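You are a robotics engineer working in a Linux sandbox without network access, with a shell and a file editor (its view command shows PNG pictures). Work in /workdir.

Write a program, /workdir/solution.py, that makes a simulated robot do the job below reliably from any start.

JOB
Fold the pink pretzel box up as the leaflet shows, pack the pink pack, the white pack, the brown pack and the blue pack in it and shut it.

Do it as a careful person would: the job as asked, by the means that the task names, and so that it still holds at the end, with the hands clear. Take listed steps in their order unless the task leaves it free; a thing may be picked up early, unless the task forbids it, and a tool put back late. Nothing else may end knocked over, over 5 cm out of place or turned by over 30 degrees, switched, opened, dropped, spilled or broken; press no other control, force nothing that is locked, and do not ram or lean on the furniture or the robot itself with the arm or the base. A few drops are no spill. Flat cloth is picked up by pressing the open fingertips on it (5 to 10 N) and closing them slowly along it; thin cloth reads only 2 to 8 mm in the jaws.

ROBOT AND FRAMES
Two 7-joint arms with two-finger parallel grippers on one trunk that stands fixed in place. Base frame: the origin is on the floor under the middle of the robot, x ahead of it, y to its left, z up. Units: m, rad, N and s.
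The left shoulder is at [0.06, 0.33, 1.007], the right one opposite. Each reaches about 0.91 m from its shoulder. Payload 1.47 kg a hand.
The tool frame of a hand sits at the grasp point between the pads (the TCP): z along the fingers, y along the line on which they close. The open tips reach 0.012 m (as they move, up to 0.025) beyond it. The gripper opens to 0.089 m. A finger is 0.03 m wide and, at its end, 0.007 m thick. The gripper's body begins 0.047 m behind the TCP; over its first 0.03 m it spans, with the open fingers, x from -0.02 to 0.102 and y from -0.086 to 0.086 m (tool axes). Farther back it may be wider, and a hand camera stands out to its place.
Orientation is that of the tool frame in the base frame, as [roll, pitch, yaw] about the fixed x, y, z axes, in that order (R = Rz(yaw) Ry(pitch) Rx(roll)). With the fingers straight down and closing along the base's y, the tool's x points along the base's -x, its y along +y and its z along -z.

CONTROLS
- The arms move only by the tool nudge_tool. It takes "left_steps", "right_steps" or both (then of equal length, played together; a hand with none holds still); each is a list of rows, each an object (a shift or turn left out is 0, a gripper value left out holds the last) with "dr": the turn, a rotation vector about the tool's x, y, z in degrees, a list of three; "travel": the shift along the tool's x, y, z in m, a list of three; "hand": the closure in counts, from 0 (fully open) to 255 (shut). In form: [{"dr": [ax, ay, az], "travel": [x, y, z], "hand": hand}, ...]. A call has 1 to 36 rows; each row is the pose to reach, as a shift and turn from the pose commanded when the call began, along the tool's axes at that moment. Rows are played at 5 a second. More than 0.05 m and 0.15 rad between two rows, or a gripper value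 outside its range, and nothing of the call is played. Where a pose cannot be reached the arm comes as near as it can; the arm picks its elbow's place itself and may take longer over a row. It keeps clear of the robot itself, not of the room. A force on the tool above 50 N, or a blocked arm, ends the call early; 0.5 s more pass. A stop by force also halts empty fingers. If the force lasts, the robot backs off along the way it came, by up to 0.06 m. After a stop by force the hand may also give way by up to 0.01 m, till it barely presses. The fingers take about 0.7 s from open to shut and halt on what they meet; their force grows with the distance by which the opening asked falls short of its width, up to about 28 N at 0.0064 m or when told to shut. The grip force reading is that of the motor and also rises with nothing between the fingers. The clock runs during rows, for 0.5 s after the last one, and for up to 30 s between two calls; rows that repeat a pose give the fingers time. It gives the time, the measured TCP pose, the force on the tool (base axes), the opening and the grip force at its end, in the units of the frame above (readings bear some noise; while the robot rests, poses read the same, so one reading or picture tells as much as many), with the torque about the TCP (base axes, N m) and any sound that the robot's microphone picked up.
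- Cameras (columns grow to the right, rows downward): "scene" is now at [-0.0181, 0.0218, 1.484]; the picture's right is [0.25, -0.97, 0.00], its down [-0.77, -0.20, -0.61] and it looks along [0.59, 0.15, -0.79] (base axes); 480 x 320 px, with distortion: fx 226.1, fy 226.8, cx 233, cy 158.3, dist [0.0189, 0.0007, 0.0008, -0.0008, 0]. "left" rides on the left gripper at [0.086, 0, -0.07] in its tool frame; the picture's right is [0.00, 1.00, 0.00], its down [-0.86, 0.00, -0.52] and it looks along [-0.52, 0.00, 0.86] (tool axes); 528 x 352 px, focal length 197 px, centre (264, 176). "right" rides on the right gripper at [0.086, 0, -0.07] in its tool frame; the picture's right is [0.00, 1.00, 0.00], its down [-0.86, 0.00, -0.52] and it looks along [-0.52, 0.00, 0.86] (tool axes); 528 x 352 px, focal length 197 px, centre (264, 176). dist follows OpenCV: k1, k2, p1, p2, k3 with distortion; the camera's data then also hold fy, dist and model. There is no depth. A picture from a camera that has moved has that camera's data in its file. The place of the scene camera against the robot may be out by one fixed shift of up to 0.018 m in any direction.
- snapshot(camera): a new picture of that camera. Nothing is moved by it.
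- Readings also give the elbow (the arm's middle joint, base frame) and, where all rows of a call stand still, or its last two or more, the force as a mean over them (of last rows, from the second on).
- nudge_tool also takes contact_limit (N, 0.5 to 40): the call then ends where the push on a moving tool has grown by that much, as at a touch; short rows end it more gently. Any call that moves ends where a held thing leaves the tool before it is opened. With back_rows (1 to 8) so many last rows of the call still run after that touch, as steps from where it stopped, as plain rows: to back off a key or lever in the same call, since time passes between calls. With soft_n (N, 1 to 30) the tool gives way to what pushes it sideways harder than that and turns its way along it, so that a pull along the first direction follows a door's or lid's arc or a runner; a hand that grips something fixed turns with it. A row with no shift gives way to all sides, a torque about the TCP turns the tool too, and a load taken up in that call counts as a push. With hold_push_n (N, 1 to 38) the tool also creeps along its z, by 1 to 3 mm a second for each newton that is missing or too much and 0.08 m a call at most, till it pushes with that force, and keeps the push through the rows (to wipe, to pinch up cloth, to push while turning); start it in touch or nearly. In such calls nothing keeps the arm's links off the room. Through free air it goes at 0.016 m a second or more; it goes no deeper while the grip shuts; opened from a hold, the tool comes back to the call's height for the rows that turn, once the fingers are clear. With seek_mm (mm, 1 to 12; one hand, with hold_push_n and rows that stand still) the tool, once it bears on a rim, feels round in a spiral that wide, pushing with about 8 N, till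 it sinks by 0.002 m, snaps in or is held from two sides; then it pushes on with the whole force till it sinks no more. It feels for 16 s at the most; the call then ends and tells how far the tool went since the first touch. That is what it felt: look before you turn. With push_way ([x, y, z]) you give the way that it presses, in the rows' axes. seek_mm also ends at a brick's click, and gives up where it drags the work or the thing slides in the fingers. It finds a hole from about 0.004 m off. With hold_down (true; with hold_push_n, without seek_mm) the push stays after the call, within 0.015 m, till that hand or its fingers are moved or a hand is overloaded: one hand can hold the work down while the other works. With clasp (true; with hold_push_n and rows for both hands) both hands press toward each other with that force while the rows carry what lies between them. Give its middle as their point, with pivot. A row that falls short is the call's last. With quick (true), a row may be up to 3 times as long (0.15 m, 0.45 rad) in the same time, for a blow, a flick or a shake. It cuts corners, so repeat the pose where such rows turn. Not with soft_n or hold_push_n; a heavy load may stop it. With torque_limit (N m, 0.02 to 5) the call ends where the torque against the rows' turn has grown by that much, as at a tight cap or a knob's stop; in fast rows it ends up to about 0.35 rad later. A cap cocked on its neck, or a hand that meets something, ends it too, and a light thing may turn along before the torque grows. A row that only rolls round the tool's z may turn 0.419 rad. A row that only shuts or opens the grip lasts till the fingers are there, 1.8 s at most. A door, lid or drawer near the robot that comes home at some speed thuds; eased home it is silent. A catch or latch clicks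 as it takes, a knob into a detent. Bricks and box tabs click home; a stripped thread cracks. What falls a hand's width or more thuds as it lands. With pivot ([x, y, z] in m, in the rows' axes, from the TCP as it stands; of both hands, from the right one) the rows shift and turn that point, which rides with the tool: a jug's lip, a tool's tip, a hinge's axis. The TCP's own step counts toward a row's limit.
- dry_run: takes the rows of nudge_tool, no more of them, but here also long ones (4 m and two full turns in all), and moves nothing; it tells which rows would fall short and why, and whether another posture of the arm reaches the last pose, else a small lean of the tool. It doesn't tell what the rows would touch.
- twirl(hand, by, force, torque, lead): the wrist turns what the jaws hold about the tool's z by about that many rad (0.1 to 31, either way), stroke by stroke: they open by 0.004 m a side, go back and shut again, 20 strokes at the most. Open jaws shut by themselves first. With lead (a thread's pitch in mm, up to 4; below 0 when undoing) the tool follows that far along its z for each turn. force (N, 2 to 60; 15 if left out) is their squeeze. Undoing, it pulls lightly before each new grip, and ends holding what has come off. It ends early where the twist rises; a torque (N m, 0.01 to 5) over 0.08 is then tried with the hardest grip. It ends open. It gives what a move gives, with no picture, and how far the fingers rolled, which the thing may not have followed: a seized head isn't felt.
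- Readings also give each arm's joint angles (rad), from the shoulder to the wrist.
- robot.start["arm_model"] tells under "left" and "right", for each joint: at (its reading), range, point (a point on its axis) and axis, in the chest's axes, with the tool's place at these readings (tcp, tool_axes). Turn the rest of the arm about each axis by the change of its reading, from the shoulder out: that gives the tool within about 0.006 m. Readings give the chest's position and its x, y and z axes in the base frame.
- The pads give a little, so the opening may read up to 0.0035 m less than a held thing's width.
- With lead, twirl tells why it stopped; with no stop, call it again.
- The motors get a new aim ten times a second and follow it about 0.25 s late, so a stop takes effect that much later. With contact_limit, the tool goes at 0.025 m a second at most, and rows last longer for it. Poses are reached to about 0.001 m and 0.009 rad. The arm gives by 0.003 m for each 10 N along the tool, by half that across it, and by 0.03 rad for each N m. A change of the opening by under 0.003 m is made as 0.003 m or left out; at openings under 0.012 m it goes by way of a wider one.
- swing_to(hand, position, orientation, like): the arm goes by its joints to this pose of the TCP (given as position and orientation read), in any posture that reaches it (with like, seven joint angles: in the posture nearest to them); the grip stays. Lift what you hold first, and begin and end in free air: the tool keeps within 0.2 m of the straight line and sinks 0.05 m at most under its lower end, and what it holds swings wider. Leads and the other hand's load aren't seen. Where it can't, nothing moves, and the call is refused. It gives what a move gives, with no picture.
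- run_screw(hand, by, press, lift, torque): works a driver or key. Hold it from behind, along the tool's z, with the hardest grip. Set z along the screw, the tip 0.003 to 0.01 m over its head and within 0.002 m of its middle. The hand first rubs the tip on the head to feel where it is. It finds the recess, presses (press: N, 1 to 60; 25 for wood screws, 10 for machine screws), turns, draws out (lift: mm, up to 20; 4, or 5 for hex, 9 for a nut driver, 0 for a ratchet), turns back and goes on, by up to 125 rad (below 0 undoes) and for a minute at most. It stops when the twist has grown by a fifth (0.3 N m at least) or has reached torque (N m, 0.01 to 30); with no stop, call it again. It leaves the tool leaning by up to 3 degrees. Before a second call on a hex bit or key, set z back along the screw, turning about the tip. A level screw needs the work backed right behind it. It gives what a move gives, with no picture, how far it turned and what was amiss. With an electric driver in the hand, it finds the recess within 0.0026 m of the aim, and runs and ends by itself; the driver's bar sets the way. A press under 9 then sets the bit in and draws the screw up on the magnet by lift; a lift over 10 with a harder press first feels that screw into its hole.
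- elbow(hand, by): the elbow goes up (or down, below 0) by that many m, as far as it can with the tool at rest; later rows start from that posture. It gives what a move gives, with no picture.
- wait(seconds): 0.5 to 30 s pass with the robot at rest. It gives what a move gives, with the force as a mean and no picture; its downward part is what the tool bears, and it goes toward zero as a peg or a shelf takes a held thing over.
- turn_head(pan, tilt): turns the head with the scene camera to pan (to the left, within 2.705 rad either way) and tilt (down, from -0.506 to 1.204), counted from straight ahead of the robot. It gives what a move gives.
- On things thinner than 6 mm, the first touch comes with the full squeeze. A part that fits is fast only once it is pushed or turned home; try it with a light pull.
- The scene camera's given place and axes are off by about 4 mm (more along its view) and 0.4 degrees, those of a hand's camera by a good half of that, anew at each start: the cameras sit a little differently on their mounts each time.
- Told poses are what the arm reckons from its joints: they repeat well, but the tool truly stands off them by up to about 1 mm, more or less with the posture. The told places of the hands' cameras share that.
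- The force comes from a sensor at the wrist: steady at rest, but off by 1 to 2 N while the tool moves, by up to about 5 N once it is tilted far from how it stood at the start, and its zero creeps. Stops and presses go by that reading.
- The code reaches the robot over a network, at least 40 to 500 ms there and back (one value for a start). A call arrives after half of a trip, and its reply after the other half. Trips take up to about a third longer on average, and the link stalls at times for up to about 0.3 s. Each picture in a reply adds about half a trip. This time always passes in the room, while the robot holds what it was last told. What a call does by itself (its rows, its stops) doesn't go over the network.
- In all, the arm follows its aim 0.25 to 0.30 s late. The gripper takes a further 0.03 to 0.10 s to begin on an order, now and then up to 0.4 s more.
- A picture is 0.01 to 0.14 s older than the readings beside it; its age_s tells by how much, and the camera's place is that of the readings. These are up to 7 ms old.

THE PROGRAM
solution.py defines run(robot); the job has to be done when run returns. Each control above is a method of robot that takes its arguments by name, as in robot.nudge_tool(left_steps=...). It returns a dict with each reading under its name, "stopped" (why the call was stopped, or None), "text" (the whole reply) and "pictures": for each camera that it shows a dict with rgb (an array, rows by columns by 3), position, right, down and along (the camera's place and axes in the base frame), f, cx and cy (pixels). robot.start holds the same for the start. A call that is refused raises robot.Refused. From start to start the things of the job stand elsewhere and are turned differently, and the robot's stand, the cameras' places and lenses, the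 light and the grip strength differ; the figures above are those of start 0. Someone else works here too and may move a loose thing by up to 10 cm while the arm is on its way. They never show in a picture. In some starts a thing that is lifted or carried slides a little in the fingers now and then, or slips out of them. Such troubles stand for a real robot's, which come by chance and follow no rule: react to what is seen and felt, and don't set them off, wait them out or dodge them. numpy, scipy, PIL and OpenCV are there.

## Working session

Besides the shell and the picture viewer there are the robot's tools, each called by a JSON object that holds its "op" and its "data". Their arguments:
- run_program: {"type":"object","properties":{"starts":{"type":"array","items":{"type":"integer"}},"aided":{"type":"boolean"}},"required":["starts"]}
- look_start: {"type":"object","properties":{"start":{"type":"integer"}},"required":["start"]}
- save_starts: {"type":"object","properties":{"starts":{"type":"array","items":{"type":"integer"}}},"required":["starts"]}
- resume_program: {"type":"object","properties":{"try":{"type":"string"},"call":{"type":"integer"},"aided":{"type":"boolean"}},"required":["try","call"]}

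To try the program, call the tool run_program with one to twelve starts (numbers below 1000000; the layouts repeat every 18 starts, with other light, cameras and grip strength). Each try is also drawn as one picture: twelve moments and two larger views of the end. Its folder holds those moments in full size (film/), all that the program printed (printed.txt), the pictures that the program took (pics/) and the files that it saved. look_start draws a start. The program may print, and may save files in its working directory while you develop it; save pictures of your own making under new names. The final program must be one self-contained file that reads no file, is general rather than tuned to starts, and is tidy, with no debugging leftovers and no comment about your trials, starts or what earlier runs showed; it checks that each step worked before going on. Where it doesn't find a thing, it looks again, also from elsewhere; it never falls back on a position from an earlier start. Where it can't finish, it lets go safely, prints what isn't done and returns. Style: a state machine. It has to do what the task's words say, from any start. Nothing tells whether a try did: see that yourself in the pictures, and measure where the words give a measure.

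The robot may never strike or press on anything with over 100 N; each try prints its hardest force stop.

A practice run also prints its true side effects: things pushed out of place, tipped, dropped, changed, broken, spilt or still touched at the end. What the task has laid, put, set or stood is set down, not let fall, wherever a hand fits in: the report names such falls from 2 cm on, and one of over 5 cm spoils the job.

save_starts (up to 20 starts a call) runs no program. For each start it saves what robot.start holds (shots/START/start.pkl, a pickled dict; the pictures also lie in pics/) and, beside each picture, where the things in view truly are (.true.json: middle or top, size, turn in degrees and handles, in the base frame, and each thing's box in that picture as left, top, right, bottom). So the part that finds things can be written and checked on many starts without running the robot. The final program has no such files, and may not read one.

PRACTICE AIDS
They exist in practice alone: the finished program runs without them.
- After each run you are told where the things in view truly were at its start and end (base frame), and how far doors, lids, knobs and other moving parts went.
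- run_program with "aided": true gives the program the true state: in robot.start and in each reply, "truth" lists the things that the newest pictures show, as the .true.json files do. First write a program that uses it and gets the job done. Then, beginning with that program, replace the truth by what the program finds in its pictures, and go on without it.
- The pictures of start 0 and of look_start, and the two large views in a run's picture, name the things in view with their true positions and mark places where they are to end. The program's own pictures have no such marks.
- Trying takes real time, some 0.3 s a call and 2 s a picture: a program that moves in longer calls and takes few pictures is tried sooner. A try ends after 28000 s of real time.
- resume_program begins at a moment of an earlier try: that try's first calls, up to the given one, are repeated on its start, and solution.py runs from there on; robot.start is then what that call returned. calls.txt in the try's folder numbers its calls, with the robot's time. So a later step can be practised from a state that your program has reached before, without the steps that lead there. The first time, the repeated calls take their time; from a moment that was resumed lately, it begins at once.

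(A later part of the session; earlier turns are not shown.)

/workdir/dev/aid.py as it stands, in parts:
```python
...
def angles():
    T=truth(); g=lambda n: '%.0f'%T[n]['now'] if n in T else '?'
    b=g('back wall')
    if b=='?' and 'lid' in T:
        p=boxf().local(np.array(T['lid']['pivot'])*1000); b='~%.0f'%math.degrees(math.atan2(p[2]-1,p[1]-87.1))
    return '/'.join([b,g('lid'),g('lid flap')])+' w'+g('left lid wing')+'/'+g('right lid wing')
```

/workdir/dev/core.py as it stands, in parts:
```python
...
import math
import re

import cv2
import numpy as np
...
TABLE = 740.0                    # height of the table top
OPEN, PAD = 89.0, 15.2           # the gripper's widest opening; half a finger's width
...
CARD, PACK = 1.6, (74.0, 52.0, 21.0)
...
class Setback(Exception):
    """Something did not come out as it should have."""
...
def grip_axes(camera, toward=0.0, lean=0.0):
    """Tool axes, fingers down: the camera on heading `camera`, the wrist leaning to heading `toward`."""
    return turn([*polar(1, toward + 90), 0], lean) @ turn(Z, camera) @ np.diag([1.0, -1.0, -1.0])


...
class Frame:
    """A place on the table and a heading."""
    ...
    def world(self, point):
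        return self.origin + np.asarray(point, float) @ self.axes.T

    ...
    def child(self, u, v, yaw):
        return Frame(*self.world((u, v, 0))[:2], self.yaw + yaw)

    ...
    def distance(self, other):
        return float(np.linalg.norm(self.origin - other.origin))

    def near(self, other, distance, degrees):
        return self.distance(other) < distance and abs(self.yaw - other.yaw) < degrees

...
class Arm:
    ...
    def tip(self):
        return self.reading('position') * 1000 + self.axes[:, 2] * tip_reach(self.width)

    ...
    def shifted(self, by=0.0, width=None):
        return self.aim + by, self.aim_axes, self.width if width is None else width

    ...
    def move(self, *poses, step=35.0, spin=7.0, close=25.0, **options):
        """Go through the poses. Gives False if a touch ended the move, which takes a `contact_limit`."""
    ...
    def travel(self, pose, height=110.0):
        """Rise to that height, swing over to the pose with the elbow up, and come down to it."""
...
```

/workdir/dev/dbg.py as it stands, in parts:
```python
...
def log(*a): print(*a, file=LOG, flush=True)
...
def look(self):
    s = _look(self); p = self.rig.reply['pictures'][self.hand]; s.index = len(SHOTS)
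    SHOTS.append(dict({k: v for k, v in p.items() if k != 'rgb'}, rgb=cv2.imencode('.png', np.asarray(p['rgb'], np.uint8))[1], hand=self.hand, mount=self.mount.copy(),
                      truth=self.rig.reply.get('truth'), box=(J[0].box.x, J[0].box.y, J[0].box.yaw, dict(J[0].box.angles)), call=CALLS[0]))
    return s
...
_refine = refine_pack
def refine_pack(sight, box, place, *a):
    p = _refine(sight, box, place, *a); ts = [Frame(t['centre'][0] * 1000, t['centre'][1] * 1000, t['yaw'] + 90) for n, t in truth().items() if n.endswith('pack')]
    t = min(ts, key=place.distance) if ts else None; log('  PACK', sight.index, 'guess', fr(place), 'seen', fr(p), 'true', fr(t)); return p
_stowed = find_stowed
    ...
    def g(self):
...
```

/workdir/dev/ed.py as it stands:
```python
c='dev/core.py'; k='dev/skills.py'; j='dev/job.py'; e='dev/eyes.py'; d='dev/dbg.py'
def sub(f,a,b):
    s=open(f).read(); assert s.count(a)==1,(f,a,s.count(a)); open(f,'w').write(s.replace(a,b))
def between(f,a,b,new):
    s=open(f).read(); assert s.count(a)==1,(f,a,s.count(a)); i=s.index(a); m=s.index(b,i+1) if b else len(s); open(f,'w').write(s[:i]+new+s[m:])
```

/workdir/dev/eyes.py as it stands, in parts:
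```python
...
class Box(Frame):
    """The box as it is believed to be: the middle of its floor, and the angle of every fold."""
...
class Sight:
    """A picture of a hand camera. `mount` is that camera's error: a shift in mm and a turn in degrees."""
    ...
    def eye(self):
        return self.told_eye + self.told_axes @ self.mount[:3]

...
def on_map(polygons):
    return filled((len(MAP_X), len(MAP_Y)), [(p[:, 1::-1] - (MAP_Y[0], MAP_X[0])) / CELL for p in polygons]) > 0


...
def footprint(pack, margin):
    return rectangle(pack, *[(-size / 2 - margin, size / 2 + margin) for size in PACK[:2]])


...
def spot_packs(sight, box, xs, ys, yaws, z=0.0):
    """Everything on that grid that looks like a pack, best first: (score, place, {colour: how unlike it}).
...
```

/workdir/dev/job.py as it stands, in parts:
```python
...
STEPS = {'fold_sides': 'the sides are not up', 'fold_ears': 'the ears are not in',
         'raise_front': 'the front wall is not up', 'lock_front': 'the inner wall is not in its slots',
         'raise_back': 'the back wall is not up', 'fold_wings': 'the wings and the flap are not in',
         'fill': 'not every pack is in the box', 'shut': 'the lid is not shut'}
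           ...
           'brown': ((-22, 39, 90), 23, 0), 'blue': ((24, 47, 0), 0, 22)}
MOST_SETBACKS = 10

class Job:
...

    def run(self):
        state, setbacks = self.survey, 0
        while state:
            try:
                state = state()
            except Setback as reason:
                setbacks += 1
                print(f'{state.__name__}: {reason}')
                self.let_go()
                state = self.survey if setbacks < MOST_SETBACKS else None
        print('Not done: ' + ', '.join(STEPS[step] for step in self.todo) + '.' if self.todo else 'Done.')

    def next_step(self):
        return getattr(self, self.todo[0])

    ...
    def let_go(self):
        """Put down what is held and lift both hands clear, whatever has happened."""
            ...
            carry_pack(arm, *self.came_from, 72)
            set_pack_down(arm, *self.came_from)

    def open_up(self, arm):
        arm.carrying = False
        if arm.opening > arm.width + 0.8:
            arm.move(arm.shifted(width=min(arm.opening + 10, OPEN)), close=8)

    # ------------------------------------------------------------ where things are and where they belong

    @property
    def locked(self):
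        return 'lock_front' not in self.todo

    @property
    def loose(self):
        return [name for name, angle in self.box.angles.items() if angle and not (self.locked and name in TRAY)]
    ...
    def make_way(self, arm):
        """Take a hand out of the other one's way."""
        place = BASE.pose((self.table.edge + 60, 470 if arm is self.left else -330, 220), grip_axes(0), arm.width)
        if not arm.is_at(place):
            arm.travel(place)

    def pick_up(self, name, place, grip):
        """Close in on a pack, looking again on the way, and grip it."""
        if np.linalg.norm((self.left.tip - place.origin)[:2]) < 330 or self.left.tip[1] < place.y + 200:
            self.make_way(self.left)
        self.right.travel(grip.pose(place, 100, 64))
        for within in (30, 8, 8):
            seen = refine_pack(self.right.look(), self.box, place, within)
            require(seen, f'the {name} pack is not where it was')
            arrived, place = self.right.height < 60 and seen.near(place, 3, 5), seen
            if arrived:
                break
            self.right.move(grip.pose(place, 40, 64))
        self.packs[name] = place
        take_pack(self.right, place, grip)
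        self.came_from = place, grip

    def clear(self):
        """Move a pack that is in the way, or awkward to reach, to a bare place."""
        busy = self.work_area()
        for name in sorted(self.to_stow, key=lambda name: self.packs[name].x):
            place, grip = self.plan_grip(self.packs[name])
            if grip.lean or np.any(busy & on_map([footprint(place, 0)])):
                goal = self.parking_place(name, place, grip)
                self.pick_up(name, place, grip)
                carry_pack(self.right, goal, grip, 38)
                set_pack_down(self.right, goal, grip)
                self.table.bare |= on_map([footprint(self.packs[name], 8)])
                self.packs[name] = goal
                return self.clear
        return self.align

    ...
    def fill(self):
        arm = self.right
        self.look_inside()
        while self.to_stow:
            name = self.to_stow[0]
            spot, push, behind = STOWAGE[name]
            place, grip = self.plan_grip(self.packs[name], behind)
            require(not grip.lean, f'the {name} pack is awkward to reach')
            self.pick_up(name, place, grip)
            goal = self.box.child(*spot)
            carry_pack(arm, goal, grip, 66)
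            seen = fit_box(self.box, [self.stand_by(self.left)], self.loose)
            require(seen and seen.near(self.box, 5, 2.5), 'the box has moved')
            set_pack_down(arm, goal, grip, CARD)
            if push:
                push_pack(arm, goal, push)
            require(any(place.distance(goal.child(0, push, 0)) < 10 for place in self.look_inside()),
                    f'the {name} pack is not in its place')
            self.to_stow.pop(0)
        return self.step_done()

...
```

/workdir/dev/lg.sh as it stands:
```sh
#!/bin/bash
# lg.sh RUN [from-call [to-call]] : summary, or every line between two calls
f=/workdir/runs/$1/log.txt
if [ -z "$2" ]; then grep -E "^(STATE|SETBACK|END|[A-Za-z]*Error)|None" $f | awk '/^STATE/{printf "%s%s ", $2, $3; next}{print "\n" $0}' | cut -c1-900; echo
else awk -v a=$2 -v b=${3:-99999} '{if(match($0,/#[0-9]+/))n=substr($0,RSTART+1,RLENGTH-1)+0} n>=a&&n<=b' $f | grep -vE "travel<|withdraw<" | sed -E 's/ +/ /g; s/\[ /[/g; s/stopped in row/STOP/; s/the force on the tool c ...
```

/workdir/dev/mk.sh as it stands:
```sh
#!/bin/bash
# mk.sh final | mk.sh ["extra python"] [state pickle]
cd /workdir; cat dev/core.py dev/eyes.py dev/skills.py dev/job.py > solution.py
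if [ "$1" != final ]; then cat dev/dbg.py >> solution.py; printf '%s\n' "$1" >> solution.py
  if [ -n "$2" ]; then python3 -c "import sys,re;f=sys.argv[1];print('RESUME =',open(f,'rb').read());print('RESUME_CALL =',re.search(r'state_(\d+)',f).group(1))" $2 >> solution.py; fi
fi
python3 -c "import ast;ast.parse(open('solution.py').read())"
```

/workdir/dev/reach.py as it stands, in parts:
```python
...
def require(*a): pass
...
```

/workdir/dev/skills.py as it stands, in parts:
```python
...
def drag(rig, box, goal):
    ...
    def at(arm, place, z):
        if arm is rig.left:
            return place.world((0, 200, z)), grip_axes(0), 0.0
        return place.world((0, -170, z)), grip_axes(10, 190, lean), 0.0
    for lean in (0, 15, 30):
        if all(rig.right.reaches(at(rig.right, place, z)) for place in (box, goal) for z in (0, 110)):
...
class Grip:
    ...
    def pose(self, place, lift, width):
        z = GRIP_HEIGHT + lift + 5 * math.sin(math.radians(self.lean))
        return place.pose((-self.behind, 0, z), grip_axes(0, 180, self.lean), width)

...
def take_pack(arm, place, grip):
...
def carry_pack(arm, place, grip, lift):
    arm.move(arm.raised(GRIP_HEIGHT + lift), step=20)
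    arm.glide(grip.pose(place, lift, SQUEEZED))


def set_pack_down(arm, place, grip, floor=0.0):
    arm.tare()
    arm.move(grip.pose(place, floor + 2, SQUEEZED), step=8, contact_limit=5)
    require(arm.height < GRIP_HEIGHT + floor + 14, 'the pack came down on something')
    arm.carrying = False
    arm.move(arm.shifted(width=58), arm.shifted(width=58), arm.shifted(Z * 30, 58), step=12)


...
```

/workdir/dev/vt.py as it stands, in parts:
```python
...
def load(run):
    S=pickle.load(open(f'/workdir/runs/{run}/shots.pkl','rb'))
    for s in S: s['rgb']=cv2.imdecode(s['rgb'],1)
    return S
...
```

View /tmp/a.png

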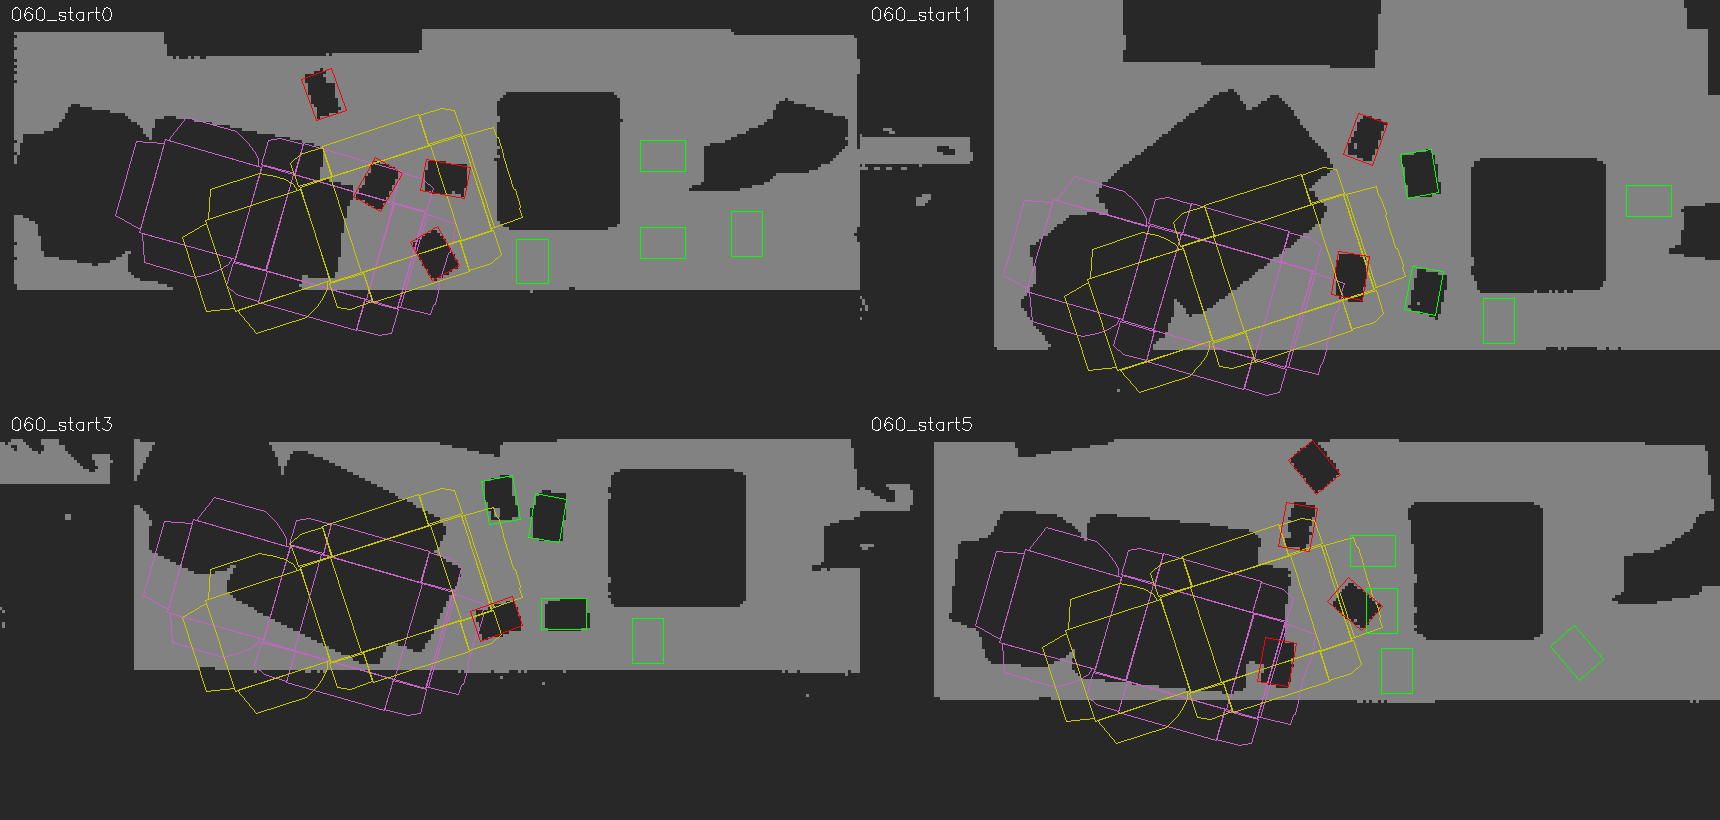

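```bash
cd /workdir && python3 - <<'E'
exec(open('dev/ed.py').read())
between(j,"    def open_up(self, arm):","    # ------------------------------------------------------------ where things are",
'''    def open_up(self, arm):
        """Open wide, so that no sprung panel stays wedged between the fingers."""
        arm.carrying = False
        if arm.opening > 1.5 and arm.height < 230:
            arm.move(arm.shifted(width=OPEN), close=12)

''')
between(j,"    def run(self):","    def next_step",
'''    def run(self):
        state, setbacks = self.survey, Counter()
        while state:
            try:
                state = state()
            except Setback as reason:
                print(f'{state.__name__}: {reason}')
                self.let_go()
                stage = len(self.todo), len(self.to_stow)
                setbacks[stage] += 1
                state = self.survey if setbacks[stage] < MOST_SETBACKS else None
        print('Not done: ' + ', '.join(STEPS[step] for step in self.todo) + '.' if self.todo else 'Done.')

''')
sub(j,"MOST_SETBACKS = 10","MOST_SETBACKS = 7                # at any one stage of the job")
sub(c,"import re\n","import re\nfrom collections import Counter\n")
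sub(k,"""            return place.world((0, 200, z)), grip_axes(0), 0.0
        return place.world((0, -170, z)), grip_axes(10, 190, lean), 0.0
""","""            return place.world((0, back, z)), grip_axes(0), 0.0
        return place.world((0, front, z)), grip_axes(10, 190, lean), 0.0
    front, back = (-170, 200) if box.angles['front wall'] < 10 else (0, 250)
""")
between(j,"    def pick_up(self, name, place, grip):","    def clear(self):",
'''    def pick_up(self, name, place, grip):
        """Close in on a pack, looking again on the way, and grip it. Gives False if it turns out to lie elsewhere."""
        if np.linalg.norm((self.left.tip - place.origin)[:2]) < 330 or self.left.tip[1] < place.y + 200:
            self.make_way(self.left)
        self.right.travel(grip.pose(place, 100, 64))
        for _ in range(4):
            seen = refine_pack(self.right.look(), self.box, name, place)
            require(seen, f'the {name} pack is not where it was')
            self.table.bare |= on_map([footprint(self.packs[name], 8)])
            self.packs[name] = seen
            if not seen.near(place, 25, 25):
                return False
            if self.right.height < 60 and seen.near(place, 3, 5):
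                take_pack(self.right, seen, grip)
                self.came_from = seen, grip
                return True
            place = seen
            self.right.move(grip.pose(place, 40, 64))
        raise Setback(f'the views of the {name} pack do not agree')

''')
sub(j,"""                self.pick_up(name, place, grip)
                carry_pack(self.right, goal, grip, 38)
                set_pack_down(self.right, goal, grip)
                self.table.bare |= on_map([footprint(self.packs[name], 8)])
                self.packs[name] = goal
                return self.clear""","""                if self.pick_up(name, place, grip):
                    carry_pack(self.right, goal, grip, 38)
                    set_pack_down(self.right, goal, grip)
                    self.packs[name] = goal
                return self.clear""")
sub(j,"""            require(not grip.lean, f'the {name} pack is awkward to reach')
            self.pick_up(name, place, grip)
            goal = self.box.child(*spot)
""","""            if grip.lean or not self.pick_up(name, place, grip):
                return self.clear
            goal = self.box.child(*spot)
""")
between(e,"def refine_pack(",None,
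'''def refine_pack(sight, box, name, place):
    """The exact place of the pack of that colour, which was last seen at `place`; None if it is not in view."""
    def spots(around, reach, cell, yaws):
        steps = np.arange(-reach - 60, reach + 61, cell)
        found = spot_packs(sight, box, around.x + steps, around.y + steps, around.yaw + yaws)
        return [(spot, unlike) for _, spot, unlike in found if spot.distance(around) < reach + 3]
    for rough, unlike in sorted(spots(place, 120, 2.0, np.arange(-90.0, 90, 10)), key=lambda spot: place.distance(spot[0])):
        if rough.distance(place) < 20 or min(unlike, key=unlike.get) == name:
            return next((spot for spot, _ in spots(rough, 5, 1.0, np.arange(-8.0, 9, 2))), None)
    return None
''')
sub(d,"""def refine_pack(sight, box, place, *a):
    p = _refine(sight, box, place, *a);""","""def refine_pack(sight, box, name, place):
    p = _refine(sight, box, name, place);""")
sub(d,"t = min(ts, key=place.distance) if ts else None; log('  PACK', sight.index,","t = min(ts, key=(p or place).distance) if ts else None; log('  PACK', name, sight.index,")
E
cat > /tmp/c.py <<'E'
exec(open('/workdir/dev/vt.py').read())
import re,glob,os
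n=0;bad=0
for run in ('060_start0','060_start1','060_start3','060_start5','054_start7','059_start7'):
    if not os.path.exists(f'/workdir/runs/{run}/shots.pkl'): continue
    S=load(run)
    for l in open(f'/workdir/runs/{run}/log.txt'):
        m=re.match(r'  PACK (\d+) guess \[(.*?)\]',l)
        if not m: continue
        s=S[int(m[1])]; g=Frame(*map(float,m[2].split())); sight=Sight(s,s['mount']); box=Box(*s['box'])
        ts={t['name'].split()[0]:Frame(t['centre'][0]*1000,t['centre'][1]*1000,t['yaw']+90) for t in s['truth'] if t['name'].endswith('pack')}
        steps=np.arange(-180.,181,2); t0=time.time()
        sp=spot_packs(sight,box,g.x+steps,g.y+steps,g.yaw+np.arange(-90.,90,10)); out=[]
        for sc,p,u in sp:
            tn=min(ts,key=lambda n:ts[n].distance(p)); b=min(u,key=u.get)
            if p.distance(g)<123: out.append(f"{b}{'' if b==tn else '!='+tn} {u[b]:.2f}/{sorted(u.values())[1]:.2f} s{sc:.2f} d{ts[tn].distance(p):.0f}")
        print(run[4:],m[1],f'h{sight.eye[2]-TABLE:.0f}',' | '.join(out))
print(time.time()-t0)
E
python3 /tmp/c.py
```

```text
start0 5 h204 blue 0.02/0.20 s1.82 d1
start0 6 h144 blue 0.02/0.20 s1.78 d0
start0 7 h204 pink 0.01/0.16 s1.75 d1 | white 0.01/0.14 s1.74 d2
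start0 8 h144 white 0.01/0.15 s1.64 d1 | pink 0.01/0.14 s1.57 d1
start0 11 h203 white 0.02/0.13 s1.88 d2 | pink 0.03/0.17 s1.83 d1
start0 12 h143 white 0.05/0.10 s1.73 d1 | pink 0.03/0.16 s1.58 d2
start0 13 h204 pink 0.01/0.15 s1.73 d1
start0 14 h144 pink 0.01/0.15 s1.68 d2 | brown!=pink 0.13/0.21 s0.86 d90
start0 15 h236 brown 0.03/0.17 s1.84 d2
start0 16 h176 brown 0.03/0.16 s1.80 d0
start0 17 h204 brown 0.02/0.14 s1.64 d1
start0 18 h144 brown 0.04/0.12 s1.49 d0
start1 7 h205 pink 0.01/0.16 s1.62 d2
start1 8 h145 pink 0.03/0.17 s1.61 d1
start1 9 h205 blue 0.05/0.23 s1.73 d2 | brown 0.02/0.14 s1.63 d1
start1 10 h145 brown 0.01/0.14 s1.62 d1 | blue 0.04/0.22 s1.46 d2
start1 85 h205 pink 0.02/0.14 s1.50 d1
start1 86 h145 pink 0.04/0.13 s1.36 d15
start3 5 h203 pink 0.04/0.19 s1.67 d2 | white 0.04/0.12 s1.47 d1
start3 6 h143 pink 0.05/0.17 s1.63 d1 | white 0.07/0.09 s1.53 d1
start5 5 h198 pink 0.01/0.15 s1.48 d2
start5 6 h137 pink 0.01/0.15 s1.43 d4
start5 7 h198 white 0.02/0.16 s1.95 d1
start5 8 h137 white 0.02/0.13 s1.84 d1
start5 9 h198 brown 0.01/0.13 s1.65 d1 | blue 0.08/0.14 s1.50 d1
start5 10 h138 brown 0.03/0.12 s1.55 d1
start5 11 h232 blue 0.03/0.22 s2.02 d1
start5 12 h172 blue 0.03/0.21 s1.84 d1
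start5 49 h198 white 0.02/0.14 s1.83 d1 | brown 0.01/0.15 s1.40 d1
start5 50 h137 white 0.03/0.12 s1.62 d1 | brown 0.01/0.16 s1.09 d1
start7 1 h203 pink 0.04/0.13 s1.65 d2
start7 2 h143 pink 0.03/0.15 s1.64 d1
start7 5 h203 white 0.01/0.15 s1.62 d1
start7 6 h143 white 0.03/0.12 s1.63 d1
start7 9 h203 brown 0.03/0.16 s1.53 d0
start7 10 h142 brown 0.04/0.17 s1.49 d1
start7 13 h203 blue 0.03/0.21 s1.68 d1
start7 14 h143 blue 0.03/0.21 s1.82 d1
0.05696392059326172
```

```bash
cd /workdir && python3 - <<'E'
exec(open('dev/ed.py').read())
sub(e,"        if rough.distance(place) < 20 or min(unlike, key=unlike.get) == name:","        if rough.distance(place) < 20 or unlike[name] <= min(0.1, *unlike.values()):")
E
grep -n "Counter\|def pick_up\|def open_up" dev/*.py | head; dev/mk.sh "MAX_FAILS=2"
```

```text
dev/core.py:8:from collections import Counter
dev/job.py:28:        state, setbacks = self.survey, Counter()
dev/job.py:63:    def open_up(self, arm):
dev/job.py:219:    def pick_up(self, name, place, grip):
```

{"op": "run_program", "data": {"starts": [0,1,3,5], "aided": true}}

```text
start 0: the program ran to its end; ended at 640 s after 350 calls; force stops 0; side effects: wb box right back ear is still touched; wb box left back ear is still touched; picture: runs/063_start0/film.png
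truly, at the start (base frame, m): pink pretzel box middle [0.529, 0.304, 0.741], turned -11.0 degrees; pink pack middle [0.572, 0.051, 0.75], turned -117.0 degrees; pink pretzel box inside top [0.529, 0.305, 0.742], turned -11.0 degrees; white pack middle [0.582, -0.062, 0.75], turned 173.0 degrees; brown pack middle [0.721, 0.142, 0.75], turned 111.0 degrees; blue pack middle [0.457, -0.044, 0.75], turned -59.0 degrees; pink pretzel box left side middle [0.42, 0.324, 0.741], turned to -0.0 degrees (shut 90.0, open 0.0); pink pretzel box left front ear middle [0.4, 0.212, 0.741], turned to -0.0 degrees (shut 90.0, open 0.0); pink pretzel box left back ear middle [0.442, 0.436, 0.741], turned to 0.0 degrees (shut 90.0, open 0.0); pink pretzel box front wall middle [0.508, 0.191, 0.741], turned to -0.0 degrees (shut 90.0, open 0.0); pink pretzel box back wall middle [0.55, 0.416, 0.741], turned to -0.0 degrees (shut 90.0, open 0.0); pink pretzel box wall top middle [0.503, 0.163, 0.741], turned to -0.0 degrees (shut 90.0, open 0.0); pink pretzel box inner wall middle [0.498, 0.134, 0.741], turned to -0.0 degrees (shut 90.0, open 0.0); pink pretzel box right side middle [0.638, 0.284, 0.741], turned to -0.0 degrees (shut 90.0, open 0.0); pink pretzel box left lid wing middle [0.471, 0.547, 0.741], turned to 0.0 degrees (shut 90.0, open 0.0); pink pretzel box right front ear middle [0.617, 0.172, 0.741], turned to -0.0 degrees (shut 90.0, open 0.0)
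truly, at the end (base frame, m): pink pretzel box middle [0.482, 0.128, 0.741], turned -16.0 degrees; pink pack middle [0.475, -0.427, 0.75], turned 178.0 degrees; pink pretzel box inside top [0.482, 0.129, 0.742], turned -16.0 degrees; white pack middle [0.625, -0.426, 0.75], turned 179.0 degrees; brown pack middle [0.491, -0.564, 0.75], turned 90.0 degrees; blue pack middle [0.446, -0.216, 0.75], turned -91.0 degrees; pink pretzel box back wall middle [0.513, 0.237, 0.741], turned to 0.0 degrees (shut 90.0, open 0.0); pink pretzel box left back ear middle [0.454, 0.227, 0.767], turned to 82.9 degrees (shut 90.0, open 0.0); pink pretzel box right back ear middle [0.558, 0.198, 0.767], turned to 81.8 degrees (shut 90.0, open 0.0); pink pretzel box left side middle [0.402, 0.15, 0.768], turned to 91.5 degrees (shut 90.0, open 0.0); pink pretzel box right side middle [0.561, 0.105, 0.768], turned to 91.5 degrees (shut 90.0, open 0.0); pink pretzel box lid middle [0.543, 0.344, 0.741], turned to -0.0 degrees (shut 90.0, open 0.0); pink pretzel box inner wall middle [0.454, 0.032, 0.798], turned to 63.5 degrees (shut 90.0, open 0.0); pink pretzel box wall top middle [0.448, 0.009, 0.784], turned to 40.8 degrees (shut 90.0, open 0.0); pink pretzel box left lid wing middle [0.447, 0.375, 0.741], turned to 0.0 degrees (shut 90.0, open 0.0); pink pretzel box right lid wing middle [0.642, 0.319, 0.741], turned to 0.1 degrees (shut 90.0, open 0.0)
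truly, parts that move: pink pretzel box left side turns from 90 (shut) to 0 (open) degrees: -0 at the start, -0 to 143.5 on the way, 91.5 at the end; pink pretzel box left front ear turns from 90 (shut) to 0 (open) degrees: -0 at the start, -9.7 to 162.4 on the way, 83.8 at the end; pink pretzel box left back ear turns from 90 (shut) to 0 (open) degrees: 0 at the start, -9.7 to 164.7 on the way, 82.9 at the end; pink pretzel box front wall turns from 90 (shut) to 0 (open) degrees: -0 at the start, -0 to 96.2 on the way, 48.7 at the end; pink pretzel box back wall turns from 90 (shut) to 0 (open) degrees: -0 at the start, -0 to 0.4 on the way, 0 at the end; pink pretzel box wall top turns from 90 (shut) to 0 (open) degrees: -0 at the start, -0 to 72.3 on the way, 40.8 at the end; pink pretzel box inner wall turns from 90 (shut) to 0 (open) degrees: -0 at the start, -0 to 108.4 on the way, 63.5 at the end; pink pretzel box right side turns from 90 (shut) to 0 (open) degrees: -0 at the start, -0 to 143 on the way, 91.5 at the end
lock_front: the left arm fell short
lock_front: the inner wall did not come down against the front wall
ABORT lock_front the box is not where it was
Not done: the inner wall is not in its slots, the back wall is not up, the wings and the flap are not in, not every pack is in the box, the lid is not shut.

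start 1: the program ran to its end; ended at 595 s after 374 calls; force stops 0; side effects: wb box inner is still touched; wb box front is still touched; wb box roll is still touched; wb box right back ear is still touched; wb box left back ear is still touched; picture: runs/063_start1/film.png
truly, at the start (base frame, m): pink pretzel box middle [0.543, 0.095, 0.741], turned 38.0 degrees; pink pack middle [0.421, -0.138, 0.75], turned -95.0 degrees; pink pretzel box inside top [0.542, 0.095, 0.742], turned 38.0 degrees; white pack middle [0.395, -0.265, 0.75], turned -103.0 degrees; brown pack middle [0.649, -0.163, 0.75], turned 68.0 degrees; blue pack middle [0.591, -0.254, 0.75], turned 101.0 degrees; pink pretzel box left back ear middle [0.386, 0.116, 0.741], turned to 0.0 degrees (shut 90.0, open 0.0); pink pretzel box left side middle [0.456, 0.027, 0.741], turned to -0.0 degrees (shut 90.0, open 0.0); pink pretzel box back wall middle [0.473, 0.185, 0.741], turned to -0.0 degrees (shut 90.0, open 0.0); pink pretzel box left lid wing middle [0.322, 0.212, 0.741], turned to 0.0 degrees (shut 90.0, open 0.0); pink pretzel box left front ear middle [0.526, -0.063, 0.741], turned to -0.0 degrees (shut 90.0, open 0.0); pink pretzel box lid middle [0.405, 0.272, 0.741], turned to 0.0 degrees (shut 90.0, open 0.0); pink pretzel box front wall middle [0.613, 0.004, 0.741], turned to -0.0 degrees (shut 90.0, open 0.0); pink pretzel box right back ear middle [0.56, 0.252, 0.741], turned to 0.0 degrees (shut 90.0, open 0.0); pink pretzel box right side middle [0.63, 0.163, 0.741], turned to -0.0 degrees (shut 90.0, open 0.0); pink pretzel box wall top middle [0.631, -0.019, 0.741], turned to -0.0 degrees (shut 90.0, open 0.0)
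truly, at the end (base frame, m): pink pretzel box middle [0.387, 0.09, 0.741], turned -16.0 degrees; pink pack middle [0.346, -0.383, 0.75], turned -89.0 degrees; pink pretzel box inside top [0.387, 0.091, 0.742], turned -16.0 degrees; white pack middle [0.395, -0.265, 0.75], turned -103.0 degrees; pink pretzel box right front ear middle [0.415, -0.006, 0.767], turned to 90.0 degrees (shut 90.0, open 0.0); pink pretzel box wall top middle [0.364, 0.009, 0.796], turned to 65.5 degrees (shut 90.0, open 0.0); pink pretzel box inner wall middle [0.364, 0.01, 0.77], turned to 114.4 degrees (shut 90.0, open 0.0); pink pretzel box front wall middle [0.363, 0.006, 0.768], turned to 90.4 degrees (shut 90.0, open 0.0); pink pretzel box left back ear middle [0.359, 0.192, 0.767], turned to 78.6 degrees (shut 90.0, open 0.0); pink pretzel box back wall middle [0.418, 0.2, 0.741], turned to 0.0 degrees (shut 90.0, open 0.0); pink pretzel box right back ear middle [0.464, 0.162, 0.767], turned to 78.3 degrees (shut 90.0, open 0.0); pink pretzel box left front ear middle [0.312, 0.023, 0.767], turned to 90.0 degrees (shut 90.0, open 0.0); pink pretzel box right side middle [0.467, 0.067, 0.768], turned to 91.5 degrees (shut 90.0, open 0.0); pink pretzel box left side middle [0.307, 0.112, 0.768], turned to 91.5 degrees (shut 90.0, open 0.0); pink pretzel box lid middle [0.448, 0.306, 0.741], turned to -0.0 degrees (shut 90.0, open 0.0); pink pretzel box left lid wing middle [0.351, 0.337, 0.741], turned to 0.1 degrees (shut 90.0, open 0.0)
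truly, parts that move: pink pretzel box left back ear turns from 90 (shut) to 0 (open) degrees: 0 at the start, -10.2 to 163.8 on the way, 78.6 at the end; pink pretzel box left side turns from 90 (shut) to 0 (open) degrees: -0 at the start, -0 to 143.7 on the way, 91.5 at the end; pink pretzel box back wall turns from 90 (shut) to 0 (open) degrees: -0 at the start, -0.1 to 0.9 on the way, 0 at the end; pink pretzel box left lid wing turns from 90 (shut) to 0 (open) degrees: 0 at the start, 0 to 0.1 on the way, 0.1 at the end; pink pretzel box left front ear turns from 90 (shut) to 0 (open) degrees: -0 at the start, -10.3 to 164.3 on the way, 90 at the end; pink pretzel box lid turns from 90 (shut) to 0 (open) degrees: 0 at the start, 0 to 0.1 on the way, -0 at the end; pink pretzel box front wall turns from 90 (shut) to 0 (open) degrees: -0 at the start, -0 to 96.9 on the way, 90.4 at the end; pink pretzel box right back ear turns from 90 (shut) to 0 (open) degrees: 0 at the start, -9.5 to 163.6 on the way, 78.3 at the end
lock_front: the left arm fell short
lock_front: the inner wall did not come down against the front wall
ABORT lock_front the inner wall did not come down against the front wall
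Not done: the inner wall is not in its slots, the back wall is not up, the wings and the flap are not in, not every pack is in the box, the lid is not shut.

start 3: the program ran to its end; ended at 453 s after 261 calls; force stops 0; side effects: wb box right back ear is still touched; wb box inner is still touched; wb box left back ear is still touched; picture: runs/063_start3/film.png
truly, at the start (base frame, m): pink pretzel box middle [0.634, 0.12, 0.741], turned -27.0 degrees; pink pack middle [0.531, -0.15, 0.75], turned -164.0 degrees; pink pretzel box inside top [0.634, 0.121, 0.742], turned -27.0 degrees; white pack middle [0.539, -0.263, 0.75], turned -175.0 degrees; brown pack middle [0.728, -0.155, 0.75], turned -79.0 degrees; blue pack middle [0.699, -0.234, 0.75], turned -96.0 degrees; pink pretzel box left front ear middle [0.484, 0.068, 0.741], turned to -0.0 degrees (shut 90.0, open 0.0); pink pretzel box left side middle [0.535, 0.17, 0.741], turned to -0.0 degrees (shut 90.0, open 0.0); white tray middle [0.66, -0.44, 0.75], turned -90.0 degrees; pink pretzel box front wall middle [0.582, 0.018, 0.741], turned to -0.0 degrees (shut 90.0, open 0.0); pink pretzel box wall top middle [0.569, -0.008, 0.741], turned to -0.0 degrees (shut 90.0, open 0.0); pink pretzel box inner wall middle [0.556, -0.034, 0.741], turned to -0.0 degrees (shut 90.0, open 0.0); pink pretzel box left back ear middle [0.587, 0.271, 0.741], turned to 0.0 degrees (shut 90.0, open 0.0); pink pretzel box back wall middle [0.685, 0.222, 0.741], turned to -0.0 degrees (shut 90.0, open 0.0); pink pretzel box right front ear middle [0.681, -0.032, 0.741], turned to -0.0 degrees (shut 90.0, open 0.0); pink pretzel box right side middle [0.732, 0.07, 0.741], turned to -0.0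 degrees (shut 90.0, open 0.0)
truly, at the end (base frame, m): pink pretzel box middle [0.528, 0.06, 0.742], turned -19.0 degrees; pink pretzel box inside top [0.529, 0.061, 0.743], turned -19.0 degrees; white pack middle [0.539, -0.263, 0.75], turned -175.0 degrees; blue pack middle [0.699, -0.234, 0.75], turned -96.0 degrees; pink pretzel box inner wall middle [0.503, -0.015, 0.773], turned to 114.5 degrees (shut 90.0, open 0.0); pink pretzel box wall top middle [0.501, -0.021, 0.798], turned to 57.5 degrees (shut 90.0, open 0.0); pink pretzel box front wall middle [0.5, -0.023, 0.77], turned to 89.7 degrees (shut 90.0, open 0.0); pink pretzel box back wall middle [0.565, 0.168, 0.741], turned to 0.6 degrees (shut 90.0, open 0.0); pink pretzel box left back ear middle [0.505, 0.171, 0.767], turned to 62.1 degrees (shut 90.0, open 0.0); pink pretzel box right back ear middle [0.612, 0.132, 0.767], turned to 69.3 degrees (shut 90.0, open 0.0); pink pretzel box right side middle [0.607, 0.033, 0.769], turned to 91.4 degrees (shut 90.0, open 0.0); pink pretzel box left front ear middle [0.45, -0.003, 0.769], turned to 89.6 degrees (shut 90.0, open 0.0); pink pretzel box lid middle [0.6, 0.272, 0.741], turned to 0.0 degrees (shut 90.0, open 0.0); pink pretzel box left side middle [0.45, 0.086, 0.769], turned to 91.4 degrees (shut 90.0, open 0.0); pink pretzel box left lid wing middle [0.505, 0.309, 0.741], turned to 0.0 degrees (shut 90.0, open 0.0); pink pretzel box right lid wing middle [0.698, 0.243, 0.741], turned to 0.0 degrees (shut 90.0, open 0.0)
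truly, parts that move: pink pretzel box left front ear turns from 90 (shut) to 0 (open) degrees: -0 at the start, -9.3 to 165.7 on the way, 89.6 at the end; pink pretzel box left side turns from 90 (shut) to 0 (open) degrees: -0 at the start, -0 to 143.2 on the way, 91.4 at the end; pink pretzel box front wall turns from 90 (shut) to 0 (open) degrees: -0 at the start, -0 to 97.5 on the way, 89.7 at the end; pink pretzel box wall top turns from 90 (shut) to 0 (open) degrees: -0 at the start, -0.1 to 70.6 on the way, 57.5 at the end; pink pretzel box inner wall turns from 90 (shut) to 0 (open) degrees: -0 at the start, -0 to 114.5 on the way, 114.5 at the end; pink pretzel box left back ear turns from 90 (shut) to 0 (open) degrees: 0 at the start, -9.3 to 165.5 on the way, 62.1 at the end; pink pretzel box back wall turns from 90 (shut) to 0 (open) degrees: -0 at the start, -0 to 0.6 on the way, 0.6 at the end; pink pretzel box right front ear turns from 90 (shut) to 0 (open) degrees: -0 at the start, -8.7 to 162.5 on the way, 89.6 at the end
clear: the right hand lost what it held
lock_front: the left arm fell short
ABORT lock_front the inner wall did not come down against the front wall
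Not done: the inner wall is not in its slots, the back wall is not up, the wings and the flap are not in, not every pack is in the box, the lid is not shut.

start 5: the program ran to its end; ended at 604 s after 396 calls; force stops 0; side effects: wb box is still touched; wb box back is still touched; wb box right back ear is still touched; wb box left back ear is still touched; picture: runs/063_start5/film.png
truly, at the start (base frame, m): pink pretzel box middle [0.558, 0.169, 0.741], turned -6.0 degrees; pink pack middle [0.46, -0.017, 0.752], turned 82.0 degrees; pink pretzel box inside top [0.558, 0.17, 0.742], turned -6.0 degrees; white pack middle [0.556, -0.144, 0.75], turned -37.0 degrees; brown pack middle [0.683, -0.051, 0.75], turned -103.0 degrees; blue pack middle [0.785, -0.077, 0.75], turned -50.0 degrees; pink pretzel box left side middle [0.448, 0.181, 0.741], turned to 0.0 degrees (shut 90.0, open 0.0); pink pretzel box left front ear middle [0.436, 0.067, 0.741], turned to 0.0 degrees (shut 90.0, open 0.0); pink pretzel box left back ear middle [0.46, 0.293, 0.741], turned to 0.0 degrees (shut 90.0, open 0.0); pink pretzel box inner wall middle [0.54, -0.002, 0.741], turned to -0.0 degrees (shut 90.0, open 0.0); white tray middle [0.61, -0.34, 0.75], turned -90.0 degrees; pink pretzel box front wall middle [0.546, 0.056, 0.741], turned to -0.0 degrees (shut 90.0, open 0.0); pink pretzel box wall top middle [0.543, 0.026, 0.741], turned to -0.0 degrees (shut 90.0, open 0.0); pink pretzel box back wall middle [0.569, 0.283, 0.741], turned to 0.0 degrees (shut 90.0, open 0.0); pink pretzel box right side middle [0.668, 0.158, 0.741], turned to -0.0 degrees (shut 90.0, open 0.0); pink pretzel box left lid wing middle [0.48, 0.407, 0.741],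 turned to 0.0 degrees (shut 90.0, open 0.0)
truly, at the end (base frame, m): pink pretzel box middle [0.485, 0.13, 0.741], turned -16.0 degrees; pink pack middle [0.449, -0.214, 0.75], turned 89.0 degrees; pink pretzel box inside top [0.485, 0.131, 0.742], turned -16.0 degrees; white pack middle [0.644, -0.173, 0.75], turned 0.0 degrees; brown pack middle [0.446, -0.34, 0.75], turned -90.0 degrees; blue pack middle [0.475, -0.515, 0.75], turned -50.0 degrees; pink pretzel box back wall middle [0.517, 0.24, 0.741], turned to 0.0 degrees (shut 90.0, open 0.0); pink pretzel box left back ear middle [0.448, 0.243, 0.774], turned to 60.6 degrees (shut 90.0, open 0.0); pink pretzel box right back ear middle [0.576, 0.206, 0.774], turned to 61.6 degrees (shut 90.0, open 0.0); pink pretzel box left side middle [0.397, 0.155, 0.767], turned to 74.0 degrees (shut 90.0, open 0.0); pink pretzel box right side middle [0.572, 0.105, 0.767], turned to 73.8 degrees (shut 90.0, open 0.0); pink pretzel box lid middle [0.548, 0.346, 0.741], turned to -0.0 degrees (shut 90.0, open 0.0); pink pretzel box inner wall middle [0.456, 0.032, 0.8], turned to 65.8 degrees (shut 90.0, open 0.0); pink pretzel box wall top middle [0.45, 0.011, 0.783], turned to 33.9 degrees (shut 90.0, open 0.0); pink pretzel box left lid wing middle [0.451, 0.378, 0.741], turned to 0.1 degrees (shut 90.0, open 0.0); pink pretzel box right lid wing middle [0.646, 0.321, 0.741], turned to 0.0 degrees (shut 90.0, open 0.0)
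truly, parts that move: pink pretzel box left side turns from 90 (shut) to 0 (open) degrees: 0 at the start, 0 to 145.1 on the way, 74 at the end; pink pretzel box left front ear turns from 90 (shut) to 0 (open) degrees: 0 at the start, -12.9 to 163.6 on the way, 83.4 at the end; pink pretzel box left back ear turns from 90 (shut) to 0 (open) degrees: 0 at the start, -12.8 to 163.3 on the way, 60.6 at the end; pink pretzel box inner wall turns from 90 (shut) to 0 (open) degrees: -0 at the start, -0 to 111.6 on the way, 65.8 at the end; pink pretzel box front wall turns from 90 (shut) to 0 (open) degrees: -0 at the start, -0 to 96.4 on the way, 47.4 at the end; pink pretzel box wall top turns from 90 (shut) to 0 (open) degrees: -0 at the start, -0.1 to 70.7 on the way, 33.9 at the end; pink pretzel box back wall turns from 90 (shut) to 0 (open) degrees: 0 at the start, 0 to 0.3 on the way, 0 at the end; pink pretzel box right side turns from 90 (shut) to 0 (open) degrees: -0 at the start, -0 to 143.7 on the way, 73.8 at the end
lock_front: the left arm fell short
lock_front: the left arm fell short
ABORT lock_front the left hand did not come down on the card
Not done: the inner wall is not in its slots, the back wall is not up, the wings and the flap are not in, not every pack is in the box, the lid is not shut.
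```

```bash
cd /workdir && for s in 0 1 3 5; do dev/lg.sh 063_start$s; done; for s in 0 1 3 5; do echo == $s; n=$(grep -m1 -B1 "SETBACK lock_front" runs/063_start$s/log.txt | grep -o "#[0-9]*" | tr -d '#'); dev/lg.sh 063_start$s $((n-5)) $n; grep -E "^#($((n-3))|$((n-2))|$((n-1))|$n) " runs/063_start$s/texts.txt | cut -c1-500; done
```

```text
survey#0 clear#13 clear#25 clear#38 clear#51 clear#64 clear#77 align#77 fold_sides#110 fold_ears#139 raise_front#182 lock_front#190 
SETBACK lock_front the left arm fell short
survey#236 clear#243 align#243 lock_front#245 
SETBACK lock_front the inner wall did not come down against the front wall
survey#298 clear#306 align#306 lock_front#308 
  FIT [56] None [] err  [482 128 -15.8] 

SETBACK lock_front the box is not where it was

END 639.7 ['lock_front', 'raise_back', 'fold_wings', 'fill', 'shut']

survey#0 clear#18 clear#30 clear#43 align#43 fold_sides#106 fold_ears#135 raise_front#178 lock_front#186 
SETBACK lock_front the left arm fell short
survey#232 clear#243 align#243 lock_front#260 
SETBACK lock_front the inner wall did not come down against the front wall
survey#313 clear#325 align#325 lock_front#327 
SETBACK lock_front the inner wall did not come down against the front wall

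END 595.2 ['lock_front', 'raise_back', 'fold_wings', 'fill', 'shut']

survey#0 clear#13 
SETBACK clear the right hand lost what it held
survey#27 clear#33 clear#45 align#45 fold_sides#79 fold_ears#108 raise_front#151 lock_front#159 
SETBACK lock_front the left arm fell short
survey#204 clear#211 align#211 lock_front#213 
SETBACK lock_front the inner wall did not come down against the front wall

END 452.7 ['lock_front', 'raise_back', 'fold_wings', 'fill', 'shut']

survey#0 clear#13 clear#25 clear#38 clear#51 clear#64 align#64 fold_sides#97 fold_ears#126 raise_front#169 lock_front#177 
SETBACK lock_front the left arm fell short
survey#223 clear#230 align#230 lock_front#247 
SETBACK lock_front the left arm fell short
survey#304 clear#310 clear#322 align#322 lock_front#355 
SETBACK lock_front the left hand did not come down on the card

END 603.7 ['lock_front', 'raise_back', 'fold_wings', 'fill', 'shut']

== 0
 #230 t431 l press_tabs<lock_front [-62.2 59.5 111.4] F[-0.2 0.2 0.2] w0.0 
 #231 t433 l press_tabs<lock_front [-58. -38.1 82.2] F[-0.1 0.2 0. ] w0.0 
SETBACK lock_front the left arm fell short
#228 nudge_tool 
#229 nudge_tool 
#230 nudge_tool 
#231 nudge_tool left hand out of reach, approached as far as the arm can: row 6 (row 6: the arm would meet the other arm; short by 0.01 m and 0.0 rad)
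== 1
 #226 t378 l press_tabs<lock_front [-62.4 58.9 111.5] F[-0.3 -0.3 -0.3] w0.0 
 #227 t380 l press_tabs<lock_front [-57.4 -30.2 84.3] F[-0.1 0.2 -0.1] w0.0 
SETBACK lock_front the left arm fell short
#224 nudge_tool 
#225 nudge_tool 
#226 nudge_tool 
#227 nudge_tool left hand out of reach, approached as far as the arm can: row 6 (row 6: the arm would meet the other arm; short by 0.019 m and 0.0 rad)
== 3
 #194 t346 r roll_inner_wall<lock_front [35.7 -85.2 19.7] F[-1.3 -3.8 4.7] w6.5 
 #198 t352 l press_tabs<lock_front [-61.5 59.1 112.1] F[0.3 -0. -0.1] w0.0 
 #199 t354 l press_tabs<lock_front [-57.9 -22.5 85.3] F[0.1 0. -0.4] w0.0 
SETBACK lock_front the left arm fell short
#196 nudge_tool 
#197 nudge_tool 
#198 nudge_tool 
#199 nudge_tool left hand out of reach, approached as far as the arm can: row 5 (row 5: the arm would meet the other arm; short by 0.008 m and 0.0 rad)
== 5
 #217 t346 l press_tabs<lock_front [-61.9 59.6 110.5] F[-0. 0.4 0.1] w0.0 
 #218 t348 l press_tabs<lock_front [-58.4 -36.4 82.1] F[0. 0. 0.2] w0.0 
SETBACK lock_front the left arm fell short
#215 nudge_tool 
#216 nudge_tool 
#217 nudge_tool 
#218 nudge_tool left hand out of reach, approached as far as the arm can: row 6 (row 6: the arm would meet the other arm; short by 0.013 m and 0.0 rad)
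```

```bash
cd /workdir && ls runs/063_start3 runs/063_start3/film runs/061_start3 runs/062_start3; grep -E "^#(19[0-9]|20[0-3]) " runs/063_start3/texts.txt | cut -c1-400; cat runs/062_start3/log.txt | tail -40 | cut -c1-260; cat /tmp/x.py; git -C /workdir log --oneline 2>/dev/null | head -3
```

```text
runs/061_start3:
calls.txt
film
film.png
printed.txt
solution.py

runs/062_start3:
calls.txt
film
film.png
log.txt
printed.txt
shots.pkl
solution.py
texts.txt

runs/063_start3:
calls.txt
film
film.png
log.txt
pics
printed.txt
shots.pkl
solution.py
state_0_survey.pkl
state_108_fold_ears.pkl
state_13_clear.pkl
state_151_raise_front.pkl
state_159_lock_front.pkl
state_204_survey.pkl
state_211_align.pkl
state_211_clear.pkl
state_213_lock_front.pkl
state_27_survey.pkl
state_33_clear.pkl
state_45_align.pkl
state_45_clear.pkl
state_79_fold_sides.pkl
texts.txt

runs/063_start3/film:
00_0s.png
01_24s.png
02_49s.png
03_74s.png
04_99s.png
05_126s.png
06_150s.png
07_190s.png
08_239s.png
09_297s.png
10_369s.png
11_453s.png
#190 swing_to 
#191 nudge_tool 
#192 nudge_tool 
#193 nudge_tool 
#194 nudge_tool 
#195 elbow 
#196 nudge_tool 
#197 nudge_tool 
#198 nudge_tool 
#199 nudge_tool left hand out of reach, approached as far as the arm can: row 5 (row 5: the arm would meet the other arm; short by 0.008 m and 0.0 rad)
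#200 nudge_tool 
#201 nudge_tool 
#202 nudge_tool 
#203 nudge_tool 
R0 -55 65 185 18 left hand would fall short: row 3, 4, 5, 6 (row 3: the arm would meet the other arm; short by 0.03 m and 0.0 rad; another posture of the arm reaches the last pose)
R0 -65 65 185 18 left hand would fall short: row 3 (row 3: the arm would meet the other arm; short by 0.007 m and 0.0 rad; another posture of the arm reaches the last pose)
R0 -65 65 165 15 left hand would fall short: row 3 (row 3: the arm would meet the other arm; short by 0.013 m and 0.0 rad; another posture of the arm reaches the last pose)
R0 -55 45 100 35 every row is in reach
R0 -65 45 100 35 every row is in reach
R0 -65 45 110 30 every row is in reach
R0 -65 30 90 25 every row is in reach
R0 -65 60 110 40 every row is in reach
R0 -65 45 120 45 every row is in reach
R0 -65 45 90 45 every row is in reach
[ 0.2 -0.2  1.2]
[ 336.8 -367.1 1109.1]
elbow -55 65 185 18 every row is in reach
elbow -65 65 185 18 every row is in reach
elbow -65 65 165 15 every row is in reach
elbow -55 45 100 35 every row is in reach
elbow -65 45 100 35 every row is in reach
elbow -65 45 110 30 every row is in reach
elbow -65 30 90 25 every row is in reach
elbow -65 60 110 40 every row is in reach
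elbow -65 45 120 45 every row is in reach
elbow -65 45 90 45 every row is in reach
END 330.6 ['lock_front', 'raise_back', 'fold_wings', 'fill', 'shut']
def lock_front(self):
    L, R = self.left, self.right; R.width = 0; L.width = 0; R.resync(); L.resync()
    box = self.box = self.box.at(true_pose()); print(fr(box))
    def dry(tag):
        for u, cam, tow, lean in ((-55,65,185,18),(-65,65,185,18),(-65,65,165,15),(-55,45,100,35),(-65,45,100,35),(-65,45,110,30),(-65,30,90,25),(-65,60,110,40),(-65,45,120,45),(-65,45,90,45)):
            over = lambda v, z: box.pose((u, v, z), grip_axes(cam, tow, lean))
            t = self.rig.robot.dry_run(left_steps=L.rows([over(60, 100), over(0, 90), over(-85, 74), over(-85, 45), over(-100, 45), over(-120, 45)]))['text']
            log(tag, u, cam, tow, lean, t[:260].replace('\n', ' '))
    dry('R0'); log(R.reading('elbow'))
    self.rig.call('elbow', hand='right', by=-0.1); log(R.reading('elbow')*1000); dry('elbow')
Job.lock_front = lock_front
```

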